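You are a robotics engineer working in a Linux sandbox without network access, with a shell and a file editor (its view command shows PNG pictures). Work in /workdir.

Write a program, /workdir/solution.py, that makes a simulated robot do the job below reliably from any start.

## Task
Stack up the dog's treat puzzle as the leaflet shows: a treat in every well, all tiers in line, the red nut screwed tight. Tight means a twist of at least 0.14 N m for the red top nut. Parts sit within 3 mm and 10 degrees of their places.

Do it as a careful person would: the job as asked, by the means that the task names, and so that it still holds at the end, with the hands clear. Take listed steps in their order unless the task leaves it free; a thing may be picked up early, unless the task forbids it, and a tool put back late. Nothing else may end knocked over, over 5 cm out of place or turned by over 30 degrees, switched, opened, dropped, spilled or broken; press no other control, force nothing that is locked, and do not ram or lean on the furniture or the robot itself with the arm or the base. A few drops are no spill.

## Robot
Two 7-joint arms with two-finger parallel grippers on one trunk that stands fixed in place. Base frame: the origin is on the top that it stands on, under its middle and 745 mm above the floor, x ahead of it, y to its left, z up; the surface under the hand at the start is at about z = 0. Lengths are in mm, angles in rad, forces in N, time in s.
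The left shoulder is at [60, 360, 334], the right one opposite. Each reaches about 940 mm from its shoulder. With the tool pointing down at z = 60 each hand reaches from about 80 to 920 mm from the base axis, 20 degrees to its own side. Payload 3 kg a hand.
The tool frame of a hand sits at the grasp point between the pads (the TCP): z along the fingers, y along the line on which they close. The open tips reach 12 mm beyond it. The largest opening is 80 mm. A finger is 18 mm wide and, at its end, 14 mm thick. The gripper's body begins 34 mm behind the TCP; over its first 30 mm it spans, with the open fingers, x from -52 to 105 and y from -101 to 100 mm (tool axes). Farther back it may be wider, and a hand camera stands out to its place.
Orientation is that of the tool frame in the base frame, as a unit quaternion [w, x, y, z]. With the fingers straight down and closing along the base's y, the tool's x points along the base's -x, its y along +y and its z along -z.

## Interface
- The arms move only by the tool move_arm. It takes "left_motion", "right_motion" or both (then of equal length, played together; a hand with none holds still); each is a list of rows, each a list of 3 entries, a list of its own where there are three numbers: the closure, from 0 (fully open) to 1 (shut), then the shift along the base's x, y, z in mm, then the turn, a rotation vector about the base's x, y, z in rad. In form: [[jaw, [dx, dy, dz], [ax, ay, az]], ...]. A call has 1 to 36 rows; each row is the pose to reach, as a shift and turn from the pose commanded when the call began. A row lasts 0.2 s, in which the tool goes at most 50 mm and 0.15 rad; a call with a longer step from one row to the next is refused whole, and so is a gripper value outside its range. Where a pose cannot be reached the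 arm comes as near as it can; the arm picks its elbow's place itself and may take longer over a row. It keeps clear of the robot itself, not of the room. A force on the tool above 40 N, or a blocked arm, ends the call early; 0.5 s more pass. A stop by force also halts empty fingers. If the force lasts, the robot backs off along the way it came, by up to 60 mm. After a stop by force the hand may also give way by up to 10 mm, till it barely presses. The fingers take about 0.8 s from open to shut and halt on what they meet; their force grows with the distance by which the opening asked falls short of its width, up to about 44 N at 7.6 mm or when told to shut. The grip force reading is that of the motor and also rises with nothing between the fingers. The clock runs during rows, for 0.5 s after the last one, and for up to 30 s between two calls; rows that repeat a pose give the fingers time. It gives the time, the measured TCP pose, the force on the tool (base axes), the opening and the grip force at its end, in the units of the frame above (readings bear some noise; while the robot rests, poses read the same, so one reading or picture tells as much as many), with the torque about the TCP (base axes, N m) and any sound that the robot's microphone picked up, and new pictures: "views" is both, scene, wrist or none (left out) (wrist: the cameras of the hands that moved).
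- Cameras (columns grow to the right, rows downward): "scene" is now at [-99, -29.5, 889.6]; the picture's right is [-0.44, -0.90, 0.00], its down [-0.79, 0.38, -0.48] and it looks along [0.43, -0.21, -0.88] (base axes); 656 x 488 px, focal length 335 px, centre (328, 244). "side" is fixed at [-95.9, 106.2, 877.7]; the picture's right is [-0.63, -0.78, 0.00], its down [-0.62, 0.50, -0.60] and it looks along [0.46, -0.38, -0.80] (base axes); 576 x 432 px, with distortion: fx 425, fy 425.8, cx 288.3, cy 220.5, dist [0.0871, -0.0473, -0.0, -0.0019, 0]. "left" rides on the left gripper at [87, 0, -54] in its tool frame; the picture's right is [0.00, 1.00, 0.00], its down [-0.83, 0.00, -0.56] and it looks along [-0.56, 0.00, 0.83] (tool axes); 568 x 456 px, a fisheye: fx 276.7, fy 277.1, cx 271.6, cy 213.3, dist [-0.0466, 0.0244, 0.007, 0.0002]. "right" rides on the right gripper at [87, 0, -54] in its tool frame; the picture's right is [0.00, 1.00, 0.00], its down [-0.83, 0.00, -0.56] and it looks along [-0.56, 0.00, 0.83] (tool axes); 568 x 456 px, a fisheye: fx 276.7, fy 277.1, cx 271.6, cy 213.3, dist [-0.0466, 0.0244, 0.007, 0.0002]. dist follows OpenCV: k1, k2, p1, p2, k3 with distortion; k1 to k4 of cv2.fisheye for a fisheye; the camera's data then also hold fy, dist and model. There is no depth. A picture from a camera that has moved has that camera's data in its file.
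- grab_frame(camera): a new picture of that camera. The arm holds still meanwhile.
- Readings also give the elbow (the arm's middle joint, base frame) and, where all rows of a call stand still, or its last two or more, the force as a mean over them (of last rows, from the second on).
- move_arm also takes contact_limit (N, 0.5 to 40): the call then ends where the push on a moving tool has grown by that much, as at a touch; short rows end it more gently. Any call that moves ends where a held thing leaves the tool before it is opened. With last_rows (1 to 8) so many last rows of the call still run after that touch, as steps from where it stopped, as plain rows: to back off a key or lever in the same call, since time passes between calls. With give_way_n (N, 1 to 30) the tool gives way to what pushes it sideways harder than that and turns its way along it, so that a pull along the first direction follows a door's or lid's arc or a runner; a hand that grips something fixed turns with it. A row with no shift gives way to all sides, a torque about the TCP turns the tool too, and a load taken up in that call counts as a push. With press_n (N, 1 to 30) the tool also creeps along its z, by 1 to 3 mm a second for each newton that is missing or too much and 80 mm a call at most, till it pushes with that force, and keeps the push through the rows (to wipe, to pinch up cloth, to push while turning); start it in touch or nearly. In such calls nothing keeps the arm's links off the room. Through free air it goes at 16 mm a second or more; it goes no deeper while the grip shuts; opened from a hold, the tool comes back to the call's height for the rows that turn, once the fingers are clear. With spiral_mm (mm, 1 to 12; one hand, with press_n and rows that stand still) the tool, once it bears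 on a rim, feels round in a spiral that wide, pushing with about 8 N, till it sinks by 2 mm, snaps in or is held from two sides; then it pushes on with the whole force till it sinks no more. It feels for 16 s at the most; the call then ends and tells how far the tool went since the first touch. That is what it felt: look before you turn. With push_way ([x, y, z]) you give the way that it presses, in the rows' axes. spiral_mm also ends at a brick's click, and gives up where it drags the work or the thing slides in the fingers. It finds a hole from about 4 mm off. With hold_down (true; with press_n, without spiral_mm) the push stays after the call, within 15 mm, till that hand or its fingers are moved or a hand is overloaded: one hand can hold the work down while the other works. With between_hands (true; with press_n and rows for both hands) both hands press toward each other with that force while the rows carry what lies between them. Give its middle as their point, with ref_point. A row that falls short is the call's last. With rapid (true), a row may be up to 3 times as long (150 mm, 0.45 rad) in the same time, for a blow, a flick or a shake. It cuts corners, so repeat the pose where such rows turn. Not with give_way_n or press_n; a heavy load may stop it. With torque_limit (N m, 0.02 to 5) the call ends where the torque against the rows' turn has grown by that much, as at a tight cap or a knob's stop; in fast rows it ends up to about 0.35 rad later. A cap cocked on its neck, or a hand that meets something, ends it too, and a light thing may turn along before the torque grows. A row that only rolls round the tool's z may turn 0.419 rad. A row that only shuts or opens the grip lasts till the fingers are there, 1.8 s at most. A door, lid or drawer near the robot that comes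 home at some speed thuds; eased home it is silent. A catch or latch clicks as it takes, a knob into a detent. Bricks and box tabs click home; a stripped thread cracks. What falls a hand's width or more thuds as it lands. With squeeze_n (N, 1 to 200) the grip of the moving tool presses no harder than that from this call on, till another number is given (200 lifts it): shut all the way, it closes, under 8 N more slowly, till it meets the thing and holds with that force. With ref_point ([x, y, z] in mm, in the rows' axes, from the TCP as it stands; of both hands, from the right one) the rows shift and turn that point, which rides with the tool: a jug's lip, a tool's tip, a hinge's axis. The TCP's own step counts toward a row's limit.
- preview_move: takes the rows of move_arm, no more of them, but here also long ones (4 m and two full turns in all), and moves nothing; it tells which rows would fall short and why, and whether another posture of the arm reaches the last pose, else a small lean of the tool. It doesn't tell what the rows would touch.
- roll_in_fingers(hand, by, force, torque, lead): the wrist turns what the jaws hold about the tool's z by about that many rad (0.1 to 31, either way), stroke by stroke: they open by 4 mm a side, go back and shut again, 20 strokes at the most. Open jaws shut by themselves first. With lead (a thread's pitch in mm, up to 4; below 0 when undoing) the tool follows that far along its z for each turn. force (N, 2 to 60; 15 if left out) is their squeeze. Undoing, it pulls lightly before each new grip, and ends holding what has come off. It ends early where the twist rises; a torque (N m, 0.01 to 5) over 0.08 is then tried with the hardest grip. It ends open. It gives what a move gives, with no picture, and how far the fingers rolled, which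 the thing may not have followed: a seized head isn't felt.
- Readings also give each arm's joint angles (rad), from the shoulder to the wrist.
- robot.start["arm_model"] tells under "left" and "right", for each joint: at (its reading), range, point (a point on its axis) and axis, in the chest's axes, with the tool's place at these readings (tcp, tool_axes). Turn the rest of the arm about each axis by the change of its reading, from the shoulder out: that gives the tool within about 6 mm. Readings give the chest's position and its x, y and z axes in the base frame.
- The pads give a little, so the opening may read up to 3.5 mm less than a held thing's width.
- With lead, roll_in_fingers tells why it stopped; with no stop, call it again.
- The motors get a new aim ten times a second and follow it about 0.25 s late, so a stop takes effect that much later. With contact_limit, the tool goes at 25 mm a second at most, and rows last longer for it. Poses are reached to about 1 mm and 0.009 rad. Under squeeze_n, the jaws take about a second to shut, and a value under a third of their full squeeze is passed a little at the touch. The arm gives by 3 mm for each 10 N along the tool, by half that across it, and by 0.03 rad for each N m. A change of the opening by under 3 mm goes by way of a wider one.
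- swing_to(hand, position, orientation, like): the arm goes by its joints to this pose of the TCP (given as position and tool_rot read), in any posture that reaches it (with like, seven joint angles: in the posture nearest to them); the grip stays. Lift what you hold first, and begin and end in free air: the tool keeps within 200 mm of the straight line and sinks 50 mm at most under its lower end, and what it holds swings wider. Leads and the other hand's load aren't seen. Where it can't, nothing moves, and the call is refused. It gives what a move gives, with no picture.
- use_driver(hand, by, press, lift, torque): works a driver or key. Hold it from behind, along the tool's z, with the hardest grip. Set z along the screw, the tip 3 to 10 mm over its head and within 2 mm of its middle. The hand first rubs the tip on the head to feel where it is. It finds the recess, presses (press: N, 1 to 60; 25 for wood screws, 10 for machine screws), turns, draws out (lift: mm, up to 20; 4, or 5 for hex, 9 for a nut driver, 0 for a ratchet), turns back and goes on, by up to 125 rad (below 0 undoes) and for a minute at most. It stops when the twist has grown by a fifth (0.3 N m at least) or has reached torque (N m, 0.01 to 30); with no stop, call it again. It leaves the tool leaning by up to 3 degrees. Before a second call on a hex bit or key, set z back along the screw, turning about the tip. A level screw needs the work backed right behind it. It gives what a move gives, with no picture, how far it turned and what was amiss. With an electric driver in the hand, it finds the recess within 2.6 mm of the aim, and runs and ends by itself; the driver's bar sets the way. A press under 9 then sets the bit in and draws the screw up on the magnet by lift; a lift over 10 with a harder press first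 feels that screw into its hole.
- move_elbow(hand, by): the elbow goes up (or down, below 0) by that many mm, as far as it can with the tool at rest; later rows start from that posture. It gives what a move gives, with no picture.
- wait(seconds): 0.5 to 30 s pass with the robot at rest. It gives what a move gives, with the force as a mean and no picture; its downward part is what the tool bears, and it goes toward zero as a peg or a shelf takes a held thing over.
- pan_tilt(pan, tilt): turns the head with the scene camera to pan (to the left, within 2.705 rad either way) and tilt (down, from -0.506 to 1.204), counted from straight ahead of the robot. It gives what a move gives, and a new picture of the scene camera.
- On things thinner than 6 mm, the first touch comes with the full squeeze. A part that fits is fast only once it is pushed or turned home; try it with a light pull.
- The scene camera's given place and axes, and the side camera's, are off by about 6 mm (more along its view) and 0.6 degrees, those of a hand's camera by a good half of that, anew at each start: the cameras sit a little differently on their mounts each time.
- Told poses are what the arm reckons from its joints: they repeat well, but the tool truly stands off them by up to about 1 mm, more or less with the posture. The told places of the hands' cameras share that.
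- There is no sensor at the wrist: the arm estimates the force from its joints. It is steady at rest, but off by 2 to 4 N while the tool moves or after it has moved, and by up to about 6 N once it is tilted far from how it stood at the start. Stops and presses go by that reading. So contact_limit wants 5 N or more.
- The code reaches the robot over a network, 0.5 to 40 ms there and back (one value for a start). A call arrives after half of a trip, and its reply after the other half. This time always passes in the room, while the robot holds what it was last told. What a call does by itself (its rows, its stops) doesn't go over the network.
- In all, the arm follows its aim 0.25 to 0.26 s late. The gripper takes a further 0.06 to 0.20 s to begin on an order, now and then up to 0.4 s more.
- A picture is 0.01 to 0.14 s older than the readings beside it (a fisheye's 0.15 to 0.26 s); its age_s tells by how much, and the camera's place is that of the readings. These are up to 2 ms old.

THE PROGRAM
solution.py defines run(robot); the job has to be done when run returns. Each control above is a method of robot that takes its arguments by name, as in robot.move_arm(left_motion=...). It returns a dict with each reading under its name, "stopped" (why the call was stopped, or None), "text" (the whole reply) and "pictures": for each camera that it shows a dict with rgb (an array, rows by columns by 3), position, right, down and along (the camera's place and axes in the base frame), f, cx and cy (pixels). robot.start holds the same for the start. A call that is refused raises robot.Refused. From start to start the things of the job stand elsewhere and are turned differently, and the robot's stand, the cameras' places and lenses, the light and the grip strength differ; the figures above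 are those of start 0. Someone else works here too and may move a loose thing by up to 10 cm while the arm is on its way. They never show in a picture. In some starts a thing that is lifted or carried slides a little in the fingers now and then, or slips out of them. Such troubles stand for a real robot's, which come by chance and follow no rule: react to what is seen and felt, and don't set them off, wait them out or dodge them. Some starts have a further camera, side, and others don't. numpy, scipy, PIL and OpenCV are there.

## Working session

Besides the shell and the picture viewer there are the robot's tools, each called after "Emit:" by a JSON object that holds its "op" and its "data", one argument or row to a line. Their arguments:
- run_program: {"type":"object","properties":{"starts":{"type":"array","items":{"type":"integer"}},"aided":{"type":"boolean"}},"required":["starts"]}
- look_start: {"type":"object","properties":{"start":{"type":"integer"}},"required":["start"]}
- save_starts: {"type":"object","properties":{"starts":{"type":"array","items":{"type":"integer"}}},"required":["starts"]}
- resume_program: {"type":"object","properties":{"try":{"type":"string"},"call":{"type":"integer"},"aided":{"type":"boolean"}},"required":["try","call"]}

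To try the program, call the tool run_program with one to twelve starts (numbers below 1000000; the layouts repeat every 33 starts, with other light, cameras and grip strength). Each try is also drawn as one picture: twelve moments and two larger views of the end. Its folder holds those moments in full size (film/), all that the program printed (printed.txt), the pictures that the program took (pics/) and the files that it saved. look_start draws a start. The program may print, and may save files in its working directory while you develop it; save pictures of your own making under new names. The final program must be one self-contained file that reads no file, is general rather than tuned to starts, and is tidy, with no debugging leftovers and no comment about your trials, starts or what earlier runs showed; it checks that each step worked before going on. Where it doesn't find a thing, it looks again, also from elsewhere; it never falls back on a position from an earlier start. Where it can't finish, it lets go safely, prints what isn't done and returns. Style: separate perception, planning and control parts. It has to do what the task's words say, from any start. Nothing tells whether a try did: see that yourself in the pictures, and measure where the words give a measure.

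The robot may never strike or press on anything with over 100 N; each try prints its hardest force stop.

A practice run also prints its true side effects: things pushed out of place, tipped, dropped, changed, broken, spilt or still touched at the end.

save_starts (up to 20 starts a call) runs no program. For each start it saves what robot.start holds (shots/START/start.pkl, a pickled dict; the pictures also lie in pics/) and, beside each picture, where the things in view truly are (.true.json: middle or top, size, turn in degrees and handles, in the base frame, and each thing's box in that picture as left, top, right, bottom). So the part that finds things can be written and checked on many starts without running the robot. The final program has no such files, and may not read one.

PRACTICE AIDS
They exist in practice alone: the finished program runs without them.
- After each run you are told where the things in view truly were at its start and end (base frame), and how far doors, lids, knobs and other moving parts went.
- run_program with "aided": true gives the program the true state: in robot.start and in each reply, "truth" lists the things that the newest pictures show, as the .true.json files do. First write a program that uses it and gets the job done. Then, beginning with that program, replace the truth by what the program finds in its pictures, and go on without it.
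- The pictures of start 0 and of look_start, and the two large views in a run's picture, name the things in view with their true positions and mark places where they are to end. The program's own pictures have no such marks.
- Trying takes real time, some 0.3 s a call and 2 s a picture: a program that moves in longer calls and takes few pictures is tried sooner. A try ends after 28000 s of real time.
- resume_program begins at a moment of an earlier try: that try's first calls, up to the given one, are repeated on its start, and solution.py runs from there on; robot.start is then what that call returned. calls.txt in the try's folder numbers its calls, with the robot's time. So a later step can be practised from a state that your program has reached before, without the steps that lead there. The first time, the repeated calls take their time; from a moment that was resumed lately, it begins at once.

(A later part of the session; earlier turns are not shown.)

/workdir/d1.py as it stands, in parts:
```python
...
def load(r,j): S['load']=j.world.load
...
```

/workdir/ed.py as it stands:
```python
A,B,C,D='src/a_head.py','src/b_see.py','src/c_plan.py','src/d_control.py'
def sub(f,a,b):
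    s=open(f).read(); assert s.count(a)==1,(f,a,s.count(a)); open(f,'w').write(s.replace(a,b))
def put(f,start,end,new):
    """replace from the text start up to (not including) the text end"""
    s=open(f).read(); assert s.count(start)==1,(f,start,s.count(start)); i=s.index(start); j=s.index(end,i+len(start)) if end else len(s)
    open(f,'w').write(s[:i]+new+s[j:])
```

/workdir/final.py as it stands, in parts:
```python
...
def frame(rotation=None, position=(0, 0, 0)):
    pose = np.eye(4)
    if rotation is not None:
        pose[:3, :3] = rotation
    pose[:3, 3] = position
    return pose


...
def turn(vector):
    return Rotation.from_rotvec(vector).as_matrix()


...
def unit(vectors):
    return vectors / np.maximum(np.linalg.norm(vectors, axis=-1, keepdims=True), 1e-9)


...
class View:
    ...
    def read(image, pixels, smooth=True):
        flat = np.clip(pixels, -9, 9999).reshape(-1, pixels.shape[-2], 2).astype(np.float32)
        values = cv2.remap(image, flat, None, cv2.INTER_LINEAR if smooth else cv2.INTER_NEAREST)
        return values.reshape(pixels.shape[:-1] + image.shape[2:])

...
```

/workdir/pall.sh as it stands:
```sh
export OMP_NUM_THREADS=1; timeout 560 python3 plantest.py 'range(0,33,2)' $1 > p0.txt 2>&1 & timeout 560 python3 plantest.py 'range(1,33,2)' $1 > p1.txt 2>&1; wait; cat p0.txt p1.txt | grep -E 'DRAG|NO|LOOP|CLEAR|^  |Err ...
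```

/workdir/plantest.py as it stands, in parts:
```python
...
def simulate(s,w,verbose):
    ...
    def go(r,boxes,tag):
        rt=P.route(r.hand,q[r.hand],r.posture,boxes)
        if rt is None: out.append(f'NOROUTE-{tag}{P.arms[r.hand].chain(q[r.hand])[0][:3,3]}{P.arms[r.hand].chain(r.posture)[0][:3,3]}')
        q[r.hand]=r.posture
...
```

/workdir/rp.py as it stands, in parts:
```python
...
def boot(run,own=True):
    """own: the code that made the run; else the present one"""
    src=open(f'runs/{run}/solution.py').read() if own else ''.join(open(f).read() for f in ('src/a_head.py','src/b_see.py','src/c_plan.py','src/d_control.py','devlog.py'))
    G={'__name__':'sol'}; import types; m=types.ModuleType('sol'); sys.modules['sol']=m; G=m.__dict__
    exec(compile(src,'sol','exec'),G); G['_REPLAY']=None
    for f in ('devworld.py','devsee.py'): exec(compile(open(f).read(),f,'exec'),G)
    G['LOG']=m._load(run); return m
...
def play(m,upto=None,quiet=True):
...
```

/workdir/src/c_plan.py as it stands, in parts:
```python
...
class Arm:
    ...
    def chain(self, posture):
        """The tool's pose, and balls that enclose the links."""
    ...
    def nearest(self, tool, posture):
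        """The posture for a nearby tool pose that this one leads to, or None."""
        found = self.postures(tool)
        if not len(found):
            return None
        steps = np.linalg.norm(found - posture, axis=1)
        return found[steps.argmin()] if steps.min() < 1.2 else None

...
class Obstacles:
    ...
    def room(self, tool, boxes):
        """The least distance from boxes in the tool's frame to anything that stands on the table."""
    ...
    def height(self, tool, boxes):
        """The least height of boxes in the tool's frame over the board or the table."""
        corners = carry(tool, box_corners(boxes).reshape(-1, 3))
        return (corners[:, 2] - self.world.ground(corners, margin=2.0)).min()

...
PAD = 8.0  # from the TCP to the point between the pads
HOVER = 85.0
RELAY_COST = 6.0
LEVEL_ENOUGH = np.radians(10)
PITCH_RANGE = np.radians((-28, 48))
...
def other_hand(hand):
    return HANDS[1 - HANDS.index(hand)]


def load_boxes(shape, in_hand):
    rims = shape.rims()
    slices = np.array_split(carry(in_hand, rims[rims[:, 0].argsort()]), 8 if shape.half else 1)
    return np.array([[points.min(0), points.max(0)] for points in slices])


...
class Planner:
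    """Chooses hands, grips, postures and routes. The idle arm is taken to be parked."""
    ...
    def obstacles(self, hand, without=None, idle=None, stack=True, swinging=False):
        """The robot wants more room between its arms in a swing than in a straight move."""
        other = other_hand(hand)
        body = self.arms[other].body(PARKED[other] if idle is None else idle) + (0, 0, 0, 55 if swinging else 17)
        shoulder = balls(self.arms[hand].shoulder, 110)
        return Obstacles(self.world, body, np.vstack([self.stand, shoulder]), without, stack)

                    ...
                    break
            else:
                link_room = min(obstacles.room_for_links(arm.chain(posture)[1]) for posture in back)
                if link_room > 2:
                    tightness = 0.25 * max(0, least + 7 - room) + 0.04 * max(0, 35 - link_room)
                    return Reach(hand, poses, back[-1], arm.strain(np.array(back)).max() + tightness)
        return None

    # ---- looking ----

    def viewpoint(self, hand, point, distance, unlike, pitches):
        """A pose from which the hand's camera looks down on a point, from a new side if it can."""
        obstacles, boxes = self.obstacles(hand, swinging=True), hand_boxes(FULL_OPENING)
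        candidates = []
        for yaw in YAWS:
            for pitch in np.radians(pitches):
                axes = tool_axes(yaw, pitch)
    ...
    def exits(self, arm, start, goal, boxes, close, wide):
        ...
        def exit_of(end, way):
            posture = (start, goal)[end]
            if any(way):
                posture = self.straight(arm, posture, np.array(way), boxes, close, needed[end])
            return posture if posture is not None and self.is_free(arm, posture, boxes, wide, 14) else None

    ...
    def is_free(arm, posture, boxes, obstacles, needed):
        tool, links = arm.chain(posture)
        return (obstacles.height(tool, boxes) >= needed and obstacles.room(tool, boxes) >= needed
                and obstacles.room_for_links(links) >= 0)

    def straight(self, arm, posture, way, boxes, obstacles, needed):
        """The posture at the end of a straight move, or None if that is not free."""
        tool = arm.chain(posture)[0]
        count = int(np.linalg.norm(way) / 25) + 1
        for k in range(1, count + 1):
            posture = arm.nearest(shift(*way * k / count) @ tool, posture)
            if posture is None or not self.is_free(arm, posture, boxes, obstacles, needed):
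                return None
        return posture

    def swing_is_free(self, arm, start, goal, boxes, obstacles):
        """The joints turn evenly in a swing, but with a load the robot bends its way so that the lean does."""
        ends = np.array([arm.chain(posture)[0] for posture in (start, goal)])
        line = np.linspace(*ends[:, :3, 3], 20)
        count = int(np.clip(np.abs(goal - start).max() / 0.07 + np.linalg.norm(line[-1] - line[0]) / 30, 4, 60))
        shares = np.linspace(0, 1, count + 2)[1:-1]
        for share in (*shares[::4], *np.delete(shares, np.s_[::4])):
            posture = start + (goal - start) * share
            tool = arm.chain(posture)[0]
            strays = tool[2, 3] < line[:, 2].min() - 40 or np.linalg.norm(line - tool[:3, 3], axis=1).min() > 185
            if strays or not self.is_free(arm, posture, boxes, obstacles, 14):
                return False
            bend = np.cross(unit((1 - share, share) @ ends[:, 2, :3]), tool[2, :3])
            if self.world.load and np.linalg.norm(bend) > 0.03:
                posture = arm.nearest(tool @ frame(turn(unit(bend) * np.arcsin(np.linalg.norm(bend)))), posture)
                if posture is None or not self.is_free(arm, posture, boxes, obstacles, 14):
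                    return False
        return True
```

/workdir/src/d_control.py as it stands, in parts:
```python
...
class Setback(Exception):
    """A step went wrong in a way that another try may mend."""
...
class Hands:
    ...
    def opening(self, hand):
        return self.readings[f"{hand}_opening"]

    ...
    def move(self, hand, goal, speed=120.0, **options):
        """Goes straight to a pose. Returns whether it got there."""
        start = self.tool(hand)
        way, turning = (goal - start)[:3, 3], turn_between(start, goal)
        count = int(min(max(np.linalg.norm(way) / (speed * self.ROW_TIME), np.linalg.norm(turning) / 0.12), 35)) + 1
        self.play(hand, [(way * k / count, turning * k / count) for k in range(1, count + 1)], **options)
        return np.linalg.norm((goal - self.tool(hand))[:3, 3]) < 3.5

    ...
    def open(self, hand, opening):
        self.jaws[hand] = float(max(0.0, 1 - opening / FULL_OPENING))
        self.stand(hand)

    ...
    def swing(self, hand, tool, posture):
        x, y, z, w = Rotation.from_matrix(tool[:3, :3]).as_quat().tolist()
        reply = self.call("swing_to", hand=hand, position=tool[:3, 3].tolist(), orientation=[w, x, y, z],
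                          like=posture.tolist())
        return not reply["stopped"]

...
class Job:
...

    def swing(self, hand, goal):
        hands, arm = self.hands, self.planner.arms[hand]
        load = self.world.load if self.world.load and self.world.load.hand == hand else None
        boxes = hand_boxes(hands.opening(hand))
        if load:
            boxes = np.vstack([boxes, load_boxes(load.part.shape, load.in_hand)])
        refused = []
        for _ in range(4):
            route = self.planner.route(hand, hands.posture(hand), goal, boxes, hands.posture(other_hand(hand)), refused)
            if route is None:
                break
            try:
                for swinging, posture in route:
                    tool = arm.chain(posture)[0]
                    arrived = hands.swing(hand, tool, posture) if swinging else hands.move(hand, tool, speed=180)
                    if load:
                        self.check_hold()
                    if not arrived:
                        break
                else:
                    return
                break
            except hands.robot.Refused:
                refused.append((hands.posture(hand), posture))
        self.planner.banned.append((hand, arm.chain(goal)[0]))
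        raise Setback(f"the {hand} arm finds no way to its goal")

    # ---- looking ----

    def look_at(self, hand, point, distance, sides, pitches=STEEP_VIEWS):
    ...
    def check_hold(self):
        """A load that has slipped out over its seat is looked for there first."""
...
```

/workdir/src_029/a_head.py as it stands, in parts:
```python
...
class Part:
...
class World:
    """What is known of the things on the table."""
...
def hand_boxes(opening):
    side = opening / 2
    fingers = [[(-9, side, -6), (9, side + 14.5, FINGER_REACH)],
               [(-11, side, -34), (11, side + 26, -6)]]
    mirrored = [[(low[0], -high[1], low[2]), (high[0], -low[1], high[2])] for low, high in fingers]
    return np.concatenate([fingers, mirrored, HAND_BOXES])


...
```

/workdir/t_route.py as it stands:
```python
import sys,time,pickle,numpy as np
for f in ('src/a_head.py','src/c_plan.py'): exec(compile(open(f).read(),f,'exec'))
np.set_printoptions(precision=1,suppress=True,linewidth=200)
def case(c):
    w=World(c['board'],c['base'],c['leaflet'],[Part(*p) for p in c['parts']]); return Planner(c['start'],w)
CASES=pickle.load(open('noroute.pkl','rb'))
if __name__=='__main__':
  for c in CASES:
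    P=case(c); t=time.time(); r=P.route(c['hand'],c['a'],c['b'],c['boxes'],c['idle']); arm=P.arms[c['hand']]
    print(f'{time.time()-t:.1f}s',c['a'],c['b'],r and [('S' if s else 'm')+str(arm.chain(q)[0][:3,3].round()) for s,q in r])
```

```bash
cd /workdir && sed -i "s/        rt=P.route(r.hand,q\[r.hand\],r.posture,boxes)/        w.load=tag in ('place','lay'); rt=P.route(r.hand,q[r.hand],r.posture,boxes); w.load=None/" plantest.py && cat > z11.py <<'E'
from rp import *
old=boot('030_start78'); play(old,372)
w=old.JOB.world; rows=pickle.load(open('swings2.pkl','rb')); r=[r for r in rows if r['run']=='030_start78' and r['i']==372][0]
exec(open('src/a_head.py').read()+open('src/c_plan.py').read())
W=World(w.board,w.base,w.leaflet,[Part(p.kind,p.pose,p.seated) for p in w.parts],load=True)
P=Planner(old.LOG[0][2],W); arm=P.arms['left']; ob=P.obstacles('left',swinging=True); bx=hand_boxes(24)
print('loaded',P.swing_is_free(arm,r['q0'],r['like'],bx,ob)); W.load=None; print('empty',P.swing_is_free(arm,r['q0'],r['like'],bx,ob)); W.load=True
P.is_free=lambda *a:True
import time; t=time.time()
res=[(r['ref'],P.swing_is_free(P.arms[r['h']],r['q0'],r['like'],bx,ob)) for r in rows]
import collections; print(collections.Counter(res),time.time()-t)
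print([(r['run'],r['i'],round(r['dev'],2)) for r,x in zip(rows,res) if x[0]==x[1]])
E
python3 z11.py; bash pall.sh; cat p0.txt p1.txt | cut -c1-60 | tr '\n' ';'
```

```text
-- end of log
loaded False
empty False
Counter({(False, True): 333, (True, False): 51, (False, False): 36, (True, True): 4}) 2.9568488597869873
[('025_start0', 87, np.float64(0.97)), ('025_start2', 47, np.float64(0.74)), ('025_start2', 93, np.float64(0.95)), ('025_start7', 50, np.float64(0.75)), ('025_start7', 53, np.float64(0.75)), ('025_start7', 57, np.float64(0.3)), ('025_start7', 58, np.float64(0.06)), ('025_start7', 153, np.float64(0.2)), ('025_start7', 154, np.float64(0.07)), ('026_start12', 272, np.float64(0.42)), ('026_start12', 393, np.float64(0.09)), ('026_start3', 327, np.float64(1.29)), ('026_start38', 73, np.float64(0.08)), ('026_start38', 252, np.float64(0.66)), ('026_start38', 294, np.float64(0.13)), ('026_start53', 46, np.float64(0.12)), ('026_start53', 283, np.float64(0.04)), ('026_start6', 242, np.float64(0.82)), ('026_start9', 244, np.float64(0.54)), ('028_start50', 93, np.float64(0.26)), ('028_start50', 192, np.float64(0.17)), ('028_start54', 92, np.float64(0.12)), ('028_start54', 287, np.float64(0.1)), ('028_start55', 375, np.float64(0.07)), ('028_start55', 401, np.float64(0.21)), ('028_start56', 89, np.float64(0.11)), ('028_start57', 89, np.float64(0.22)), ('028_start57', 110, np.float64(0.13)), ('028_start58', 91, np.float64(0.1)), ('028_start58', 237, np.float64(0.08)), ('028_start59', 92, np.float64(0.12)), ('028_start59', 296, np.float64(0.69)), ('028_start60', 115, np.float64(0.22)), ('028_start60', 222, np.float64(0.14)), ('028_start60', 399, np.float64(0.03)), ('028_start61', 144, np.float64(0.08)), ('028_start61', 448, np.float64(0.07)), ('028_start62', 167, np.float64(0.65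)), ('028_start63', 95, np.float64(0.12)), ('028_start65', 385, np.float64(0.67))]
2 12s NOROUTE-pick[ 322. -228.  171.][163. 100.  77.] R NOROUTE-lay[163. 100.  77.][ 455. -174.   73.] R
10 14s [teal [ 678. -406.] r p-1 r-13 c0.9 o62 x39] [DRAG orange [ 516. -165.] r p0 r0 c0.0 [-25.   0.   0.] 2s] R R
19 7s [DRAG orange [ 209. -315.] l p-15 r0 c1.8 [ 22. -39.   0.] 2s] [orange [ 231. -354.] l p15 r-5 c3.3 o62 x27]
31 10s r [DRAG yellow [ 575. -227.] l p0 r0 c0.0 [-24.   6.   0.] 1s]
0 7s R;2 12s NOROUTE-pick[ 322. -228.  171.][163. 100.  77.] R NORO;4 8s R;6 6s [relay treat [ 578. -495.] t39 r p-10 r0 c1.7 o32 > r p;8 6s [relay purple [ 207. -325.] t0 r p44 r0 c1.5 o70 > r p4;10 14s [teal [ 678. -406.] r p-1 r-13 c0.9 o62 x39] [DRAG or;12 12s R;14 7s [relay treat [ 208. -270.] t90 l p-10 r0 c1.0 o40 > l ;16 14s [relay treat [ 325. -388.] t90 l p15 r0 c1.2 o40 > l ;18 10s R R;20 7s R R;22 10s [orange [ 96. -86.] l p-10 r-12 c3.4 o70 x-50] [relay;24 8s R;26 17s [relay treat [  77. -146.] t90 l p-10 r0 c1.7 o40 > l;28 7s R;30 6s ;32 7s R [relay treat [ 403. -472.] t90 r p30 r0 c0.3 o40 > r;1 6s R;3 9s R R;5 16s R R [relay treat [ 383. -449.] t90 r p-10 r0 c1.6 o40 ;7 15s R;9 10s [relay treat [ 209. -276.] t90 l p-10 r0 c0.9 o40 > l ;11 6s [relay treat [ 120. -252.] t0 l p-25 r0 c1.8 o40 > l p;13 10s [relay orange [ 233. -332.] t7 l p-13 r4 c1.9 o70 > l;15 18s R R;17 8s ;19 7s [DRAG orange [ 209. -315.] l p-15 r0 c1.8 [ 22. -39.  ;21 10s R;23 6s [red [ 289. -366.] l p0 r0 c6.6 o51 x0];25 11s R R;27 9s ;29 35s [relay treat [ 235. -445.] t90 r p47 r0 c3.1 o40 > r ;31 10s [relay treat [ 323. -384.] t90 r p47 r0 c5.5 o40 > r ;
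```

```bash
cd /workdir && cat > z12.py <<'E'
exec(open('z11.py').read().split("print('loaded'")[0])
def prof(arm,a,b,ob=None):
    e=np.array([arm.chain(q)[0] for q in (a,b)]); line=np.linspace(*e[:,:3,3],20); R=[]
    for s in np.linspace(0,1,21)[1:-1]:
        q=a+(b-a)*s; T=arm.chain(q)[0]; bend=np.cross(unit((1-s,s)@e[:,2,:3]),T[2,:3]); U=T@frame(turn(unit(bend)*np.arcsin(np.linalg.norm(bend))))
        R.append((line[:,2].min()-T[2,3],np.linalg.norm(line-T[:3,3],axis=1).min(),arm.nearest(U,q) is None and np.linalg.norm(bend)>.03,*((ob.room(T,bx),ob.room(U,bx),ob.height(U,bx)) if ob else ())))
    return np.array(R,float)
for a in (r['q0'],np.array([0.71,0.01,0.52,2.4,-0.01,0.73,-1.12])):
    print(prof(arm,a,r['like'],ob).T[[0,3,4,5]].round())
P.is_free=lambda *a:True
for r in rows:
    if not r['ref'] and not P.swing_is_free(P.arms[r['h']],r['q0'],r['like'],bx,ob):
        R=prof(P.arms[r['h']],r['q0'],r['like']); print(r['run'],r['i'],R.max(0).round(),'q3,q5,slack',r['q0'][[2,4]],r['like'][[2,4]],round(r['slack'],2),r['which'])
E
python3 z12.py
```

```text
-- end of log
[[-120. -101.  -83.  -67.  -51.  -36.  -23.  -12.   -2.    7.   14.   19.   22.   23.   23.   22.   18.   13.    7.]
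 [  35.   35.   35.   35.   35.   35.   35.   35.   35.   35.   31.   15.   14.   19.   27.   35.   35.   35.   35.]
 [  35.   35.   35.   35.   35.   35.   35.   31.   30.   18.    0.    0.    0.    0.   25.   35.   31.   34.   35.]
 [ 169.  150.  132.  115.   99.   84.   71.   59.   49.   40.   33.   28.   25.   23.   23.   25.   29.   33.   40.]]
[[-123. -107.  -91.  -77.  -63.  -50.  -39.  -29.  -20.  -12.   -6.   -1.    3.    6.    8.    8.    7.    6.    3.]
 [  35.   35.   35.   35.   35.   35.   35.   35.   35.   35.   35.   32.   31.   35.   35.   35.   35.   35.   35.]
 [  35.   35.   35.   35.   35.   35.   35.   30.   27.   18.    0.    0.    0.    1.   28.   35.   35.   35.   35.]
 [ 173.  156.  140.  125.  111.   98.   87.   76.   67.   59.   53.   47.   43.   41.   39.   39.   39.   41.   44.]]
025_start0 87 [-1.  4.  1.] q3,q5,slack [ 0.  -0.1] [-0.  -0.1] 0.4 7
025_start2 47 [21. 38.  1.] q3,q5,slack [-0.1 -0.3] [0.2 0.5] 0.79 2
025_start2 93 [ 6. 47.  1.] q3,q5,slack [-0.1  0.4] [ 0.5 -0.9] 0.17 7
025_start7 58 [-9. 39.  0.] q3,q5,slack [1.3 0.7] [1.5 0.4] 0.49 4
025_start7 153 [ 57. 148.   0.] q3,q5,slack [-0.1 -0.4] [ 1.7 -0.3] 1.0 4
025_start7 154 [-2. 69.  1.] q3,q5,slack [ 1.7 -0.3] [ 1.5 -0.3] 0.37 2
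026_start12 393 [-12.  64.   1.] q3,q5,slack [ 1.7 -0.8] [1.3 0.1] 0.51 4
026_start3 327 [-19. 119.   1.] q3,q5,slack [-1.3 -1.3] [ 0.3 -0.6] 0.13 7
026_start38 73 [-12.  24.   1.] q3,q5,slack [ 0.1 -0. ] [ 0. -0.] 0.35 7
026_start38 252 [12. 16.  1.] q3,q5,slack [ 0.4 -0.4] [-0.6 -0.9] 0.13 7
026_start38 294 [-4. 12.  0.] q3,q5,slack [-0.1 -0.7] [-0.  0.] 0.09 4
026_start53 46 [-0.  5.  1.] q3,q5,slack [-0.   0.3] [-0.1  0. ] 0.36 4
026_start53 283 [-8. 68.  1.] q3,q5,slack [-0.   0.2] [ 0.  -0.2] 0.14 4
026_start6 242 [3. 9. 1.] q3,q5,slack [0.  0.3] [0.1 0.3] 0.75 2
026_start9 244 [-16.  85.   1.] q3,q5,slack [-0.6 -0.2] [-0.2  0.8] 0.91 7
028_start50 93 [-1. 18.  1.] q3,q5,slack [-0.2 -0.1] [-0.   0.3] 0.42 4
028_start50 192 [-5. 42.  0.] q3,q5,slack [ 0.  -0.1] [ 0.  -0.3] 0.08 4
028_start54 92 [-5. 18.  0.] q3,q5,slack [ 0.  -0.3] [-0.   0.3] 0.43 4
028_start54 287 [-2. 12.  1.] q3,q5,slack [0.3 0. ] [-0.1 -0.1] 0.36 4
028_start55 375 [-5. 11.  0.] q3,q5,slack [-0.1 -0.1] [0.1 0.4] 0.38 4
028_start55 401 [46. 48.  0.] q3,q5,slack [ 0.9 -0.8] [-0.1  0.3] 0.09 7
028_start56 89 [-6. 22.  0.] q3,q5,slack [ 0.1 -0.4] [0.1 0.4] 0.35 4
028_start57 89 [-4. 16.  0.] q3,q5,slack [-0.2 -0. ] [-0.   0.3] 0.43 4
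028_start57 110 [-1.  4.  1.] q3,q5,slack [0.  0.2] [-0.  -0.1] 0.36 4
028_start58 91 [-5. 23.  0.] q3,q5,slack [-0.1 -0.2] [-0.   0.3] 0.43 4
028_start58 237 [-3. 16.  1.] q3,q5,slack [-0.9 -0.9] [-0.2 -0.2] -0.01 4
028_start59 92 [-0. 13.  0.] q3,q5,slack [ 0.1 -0.3] [-0.   0.3] 0.43 4
028_start59 296 [17. 22.  1.] q3,q5,slack [ 0.9 -0.7] [0.1 0.2] 0.12 7
028_start60 115 [-3. 16.  0.] q3,q5,slack [-0.3 -0. ] [0.4 0.4] 0.45 4
028_start60 222 [-2. 18.  0.] q3,q5,slack [-0. -0.] [ 0.  -0.1] 0.32 4
028_start60 399 [-4. 42.  0.] q3,q5,slack [0.3 0.1] [-0. -0.] 0.31 4
028_start61 144 [46. 75.  0.] q3,q5,slack [ 1.2 -1. ] [-0.  0.] 0.13 7
028_start61 448 [-4. 12.  0.] q3,q5,slack [-0.1 -0.1] [0.1 0.4] 0.37 4
028_start62 167 [-1.  5.  1.] q3,q5,slack [ 0.2 -0.1] [-0.   0.5] 0.15 4
028_start63 95 [-0. 14.  0.] q3,q5,slack [ 0.  -0.3] [-0.   0.3] 0.42 4
028_start65 385 [-4. 54.  1.] q3,q5,slack [0.8 1. ] [0.2 0.5] 0.19 4
```

```bash
cd /workdir && python3 - <<'E'
from ed import *
put(D,'    def swing(self, hand, goal):\n        hands, arm = self.hands, self.planner.arms[hand]','    # ---- looking ----','''    def swing(self, hand, goal):
        hands, planner, load = self.hands, self.planner, self.world.load
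        arm, idle, boxes = planner.arms[hand], hands.posture(other_hand(hand)), hand_boxes(hands.opening(hand))
        if load and load.hand == hand:
            boxes = np.vstack([boxes, load_boxes(load.part.shape, load.in_hand)])
        obstacles, route, refused = planner.obstacles(hand, idle=idle, swinging=True), [], []
        for _ in range(12):
            start = hands.posture(hand)
            if not route or route[0][0] and not planner.swing_is_free(arm, start, route[0][1], boxes, obstacles, 10):
                route = planner.route(hand, start, goal, boxes, idle, refused)
            if route is None:
                break
            swinging, posture = route.pop(0)
            tool = arm.chain(posture)[0]
            try:
                arrived = hands.swing(hand, tool, posture) if swinging else hands.move(hand, tool, speed=180)
            except hands.robot.Refused:
                route, refused = [], refused + [(start, posture)]
                continue
            if load:
                self.check_hold()
            if not arrived:
                break
            if not route:
                return
        planner.banned.append((hand, arm.chain(goal)[0]))
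        raise Setback(f"the {hand} arm finds no way to its goal")

''')
s=open(C).read()
s=s.replace("def swing_is_free(self, arm, start, goal, boxes, obstacles):","def swing_is_free(self, arm, start, goal, boxes, obstacles, needed=SWING_ROOM):")
s=s.replace("if strays or not self.is_free(arm, posture, boxes, obstacles, 14):","if strays or not self.is_free(arm, posture, boxes, obstacles, needed):")
s=s.replace("if posture is None or not self.is_free(arm, posture, boxes, obstacles, 14):","if posture is None or not self.is_free(arm, posture, boxes, obstacles, needed):")
s=s.replace("self.is_free(arm, posture, boxes, wide, 14) else None","self.is_free(arm, posture, boxes, wide, SWING_ROOM) else None")
s=s.replace("HOVER = 85.0\n","HOVER = 85.0\nSWING_ROOM = 14.0\n")
open(C,'w').write(s)
E
grep -n "SWING_ROOM\|, 14)" src/c_plan.py; awk 'length>120' src/*.py
```

```text
191:SWING_ROOM = 14.0
727:            return posture if posture is not None and self.is_free(arm, posture, boxes, wide, SWING_ROOM) else None
762:    def swing_is_free(self, arm, start, goal, boxes, obstacles, needed=SWING_ROOM):
```

```bash
cd /workdir && python3 - <<'E'
from ed import *
put(C,'    def swing_is_free(self',None,'''    def swing_is_free(self, arm, start, goal, boxes, obstacles, at_ends=SWING_ROOM):
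        """The joints turn evenly in a swing, but with a load the robot bends its way so that the lean does.
        The way is least sure in the middle of a long swing."""
        ends, sweep = np.array([arm.chain(posture)[0] for posture in (start, goal)]), np.abs(goal - start).max()
        line = np.linspace(*ends[:, :3, 3], 20)
        count = int(np.clip(sweep / 0.07 + np.linalg.norm(line[-1] - line[0]) / 30, 4, 60))
        shares = np.linspace(0, 1, count + 2)[1:-1]
        for share in (*shares[::4], *np.delete(shares, np.s_[::4])):
            posture, needed = start + (goal - start) * share, at_ends + min(10 * sweep, 16) * np.sin(np.pi * share)
            tool = arm.chain(posture)[0]
            strays = tool[2, 3] < line[:, 2].min() - 40 or np.linalg.norm(line - tool[:3, 3], axis=1).min() > 185
            if strays or not self.is_free(arm, posture, boxes, obstacles, needed):
                return False
            bend = np.cross(unit((1 - share, share) @ ends[:, 2, :3]), tool[2, :3])
            if self.world.load and np.linalg.norm(bend) > 0.03:
                posture = arm.nearest(tool @ frame(turn(unit(bend) * np.arcsin(np.linalg.norm(bend)))), posture)
                if posture is None or not self.is_free(arm, posture, boxes, obstacles, needed):
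                    return False
        return True
''')
E
awk 'length>120' src/*.py; bash pall.sh; cat p0.txt p1.txt | cut -c1-7 | tr '\n' ';'; python3 t_route.py
```

```text
2 13s NOROUTE-pick[ 322. -228.  171.][163. 100.  77.] R NOROUTE-lay[163. 100.  77.][ 455. -174.   73.] R
10 16s [teal [ 678. -406.] r p-1 r-13 c0.9 o62 x39] [DRAG orange [ 516. -165.] r p0 r0 c0.0 [-25.   0.   0.] 2s] R R
19 8s [DRAG orange [ 209. -315.] l p-15 r0 c1.8 [ 22. -39.   0.] 2s] [orange [ 231. -354.] l p15 r-5 c3.3 o62 x27]
31 11s r [DRAG yellow [ 575. -227.] l p0 r0 c0.0 [-24.   6.   0.] 1s]
0 7s R;2 13s N;4 9s R;6 7s [r;8 7s [r;10 16s ;12 13s ;14 8s [;16 15s ;18 12s ;20 8s R;22 12s ;24 9s R;26 18s ;28 8s R;30 7s ;32 8s R;1 7s R;3 9s R ;5 18s R;7 17s R;9 12s [;11 7s [;13 11s ;15 20s ;17 9s ;19 8s [;21 11s ;23 7s [;25 11s ;27 9s ;29 39s ;31 11s ;2.4s [ 2.1  0.3 -0.9  2.6 -0.8  0.7 -0.6] [-0.2  0.4  1.1  2.5 -0.2  1.7 -2.9] ['m[ 392. -165.  129.]', 'S[ 412. -108.  320.]', 'S[ 321. -200.  320.]', 'S[ 253. -226.  171.]', 'm[ 203. -176.  171.]']
0.7s [ 2.1  0.3 -0.9  2.6 -0.8  0.7 -0.6] [ 0.6  0.2  0.2  2.4  0.2  1.7 -3. ] ['m[ 392. -165.  129.]', 'S[ 412. -108.  320.]', 'S[ 288. -134.  171.]', 'm[ 218. -134.  171.]']
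0.6s [ 2.1  0.3 -0.9  2.6 -0.8  0.7 -0.6] [ 0.7  0.3  0.1  2.2  0.2  1.7 -3. ] ['m[ 392. -165.  129.]', 'S[ 412. -108.  320.]', 'S[ 316. -106.  171.]', 'm[ 246. -106.  171.]']
1.3s [ 2.1  0.3 -0.9  2.6 -0.8  0.7 -0.6] [ 0.4  0.1  0.4  2.5  0.2  1.6 -3. ] ['m[ 392. -165.  129.]', 'S[ 412. -108.  320.]', 'S[ 245. -149.  171.]', 'm[ 175. -149.  171.]']
0.6s [ 2.1  0.3 -0.9  2.6 -0.8  0.7 -0.6] [ 0.9  0.2 -0.3  2.5  0.6  1.6 -2.9] ['m[ 392. -165.  129.]', 'S[ 412. -108.  320.]', 'S[213. -87. 171.]']
0.6s [ 2.1  0.3 -0.9  2.6 -0.8  0.7 -0.6] [ 0.7  0.3  0.1  2.3  0.3  1.7 -3. ] ['m[ 392. -165.  129.]', 'S[ 412. -108.  320.]', 'S[ 288. -106.  171.]', 'm[ 218. -106.  171.]']
0.6s [ 2.1  0.3 -0.9  2.6 -0.8  0.7 -0.6] [ 0.5  0.3  0.2  2.3  0.6  1.6 -2.8] ['m[ 392. -165.  129.]', 'S[ 412. -108.  320.]', 'S[241. -59. 171.]']
0.6s [ 2.1  0.3 -0.9  2.6 -0.8  0.7 -0.6] [ 0.8  0.4  0.1  2.2  0.3  1.7 -3. ] ['m[ 392. -165.  129.]', 'S[ 611. -306.  320.]', 'S[316. -78. 171.]', 'm[246. -78. 171.]']
0.7s [ 2.1  0.3 -0.9  2.6 -0.8  0.7 -0.6] [ 0.2  0.1  0.4  2.6  1.   1.3 -2.7] ['m[ 392. -165.  129.]', 'S[ 412. -108.  320.]', 'S[246. -41. 171.]']
0.6s [ 2.1  0.3 -0.9  2.6 -0.8  0.7 -0.6] [-0.2  0.1  0.8  2.7  1.   1.3 -2.7] ['m[ 392. -165.  129.]', 'S[ 412. -108.  320.]', 'S[310.  51. 171.]', 'm[203. -55. 171.]']
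4.0s [ 2.1  0.3 -0.9  2.6 -0.8  0.7 -0.6] [-1.   1.1  1.4  2.8  0.1  0.3 -1.8] None
0.6s [ 2.1  0.3 -0.9  2.6 -0.8  0.7 -0.6] [ 1.   0.2 -0.3  2.4  0.7  1.6 -2.8] ['m[ 392. -165.  129.]', 'S[ 412. -108.  320.]', 'S[213. -59. 171.]']
```

```bash
cd /workdir && ls && wc -l src/*.py && cat build.sh
```

```text
__pycache__
a_self.py
a_self2.py
all.txt
build.sh
cam.py
collect.py
colstat.py
crop.py
cur.py
d1.py
d2.py
d3.py
dbgplan.py
devlog.py
devsee.py
devworld.py
e.py
ed.py
exp1.py
exp2.py
exp3.py
exp4.py
exp_self.py
final.py
geo1.py
geo2.py
kin0.py
kin1.py
lg.py
lib0.py
lib1.py
mont.py
noroute.pkl
ovl.py
p0.txt
p1.txt
pall.sh
pics
plantest.py
pp.sh
rp.py
runs
shots
showlog.py
sl.py
slips.py
smp.py
solution.py
src
src_023
src_026
src_028
src_029
start0
swings.pkl
swings2.pkl
t_cal.py
t_collect.py
t_drop.py
t_ev.py
t_flip.py
t_map.py
t_marks.py
t_nut.py
t_ovl.py
t_route.py
t_slab.py
t_stage.py
t_survey.py
t_treat.py
tools_truth.py
v
why.py
z.py
z10.py
z11.py
z12.py
z2.py
z3.py
z4.py
z5.py
z6.py
z7.py
z8.py
z9.py
   336 src/a_head.py
   649 src/b_see.py
   780 src/c_plan.py
   592 src/d_control.py
  2357 total
#!/bin/bash
# build.sh [final] | build.sh RUN CALL
cd /workdir
cat src/a_head.py src/b_see.py src/c_plan.py src/d_control.py > final.py
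if [ "$1" = final ]; then cp final.py solution.py; else cat final.py devlog.py > solution.py; fi
if [ -n "$2" ]; then echo "_REPLAY=('$1',$2)" >> solution.py; fi
if [ -n "$EXP" ]; then cat $EXP >> solution.py; fi
python3 -m py_compile solution.py
```

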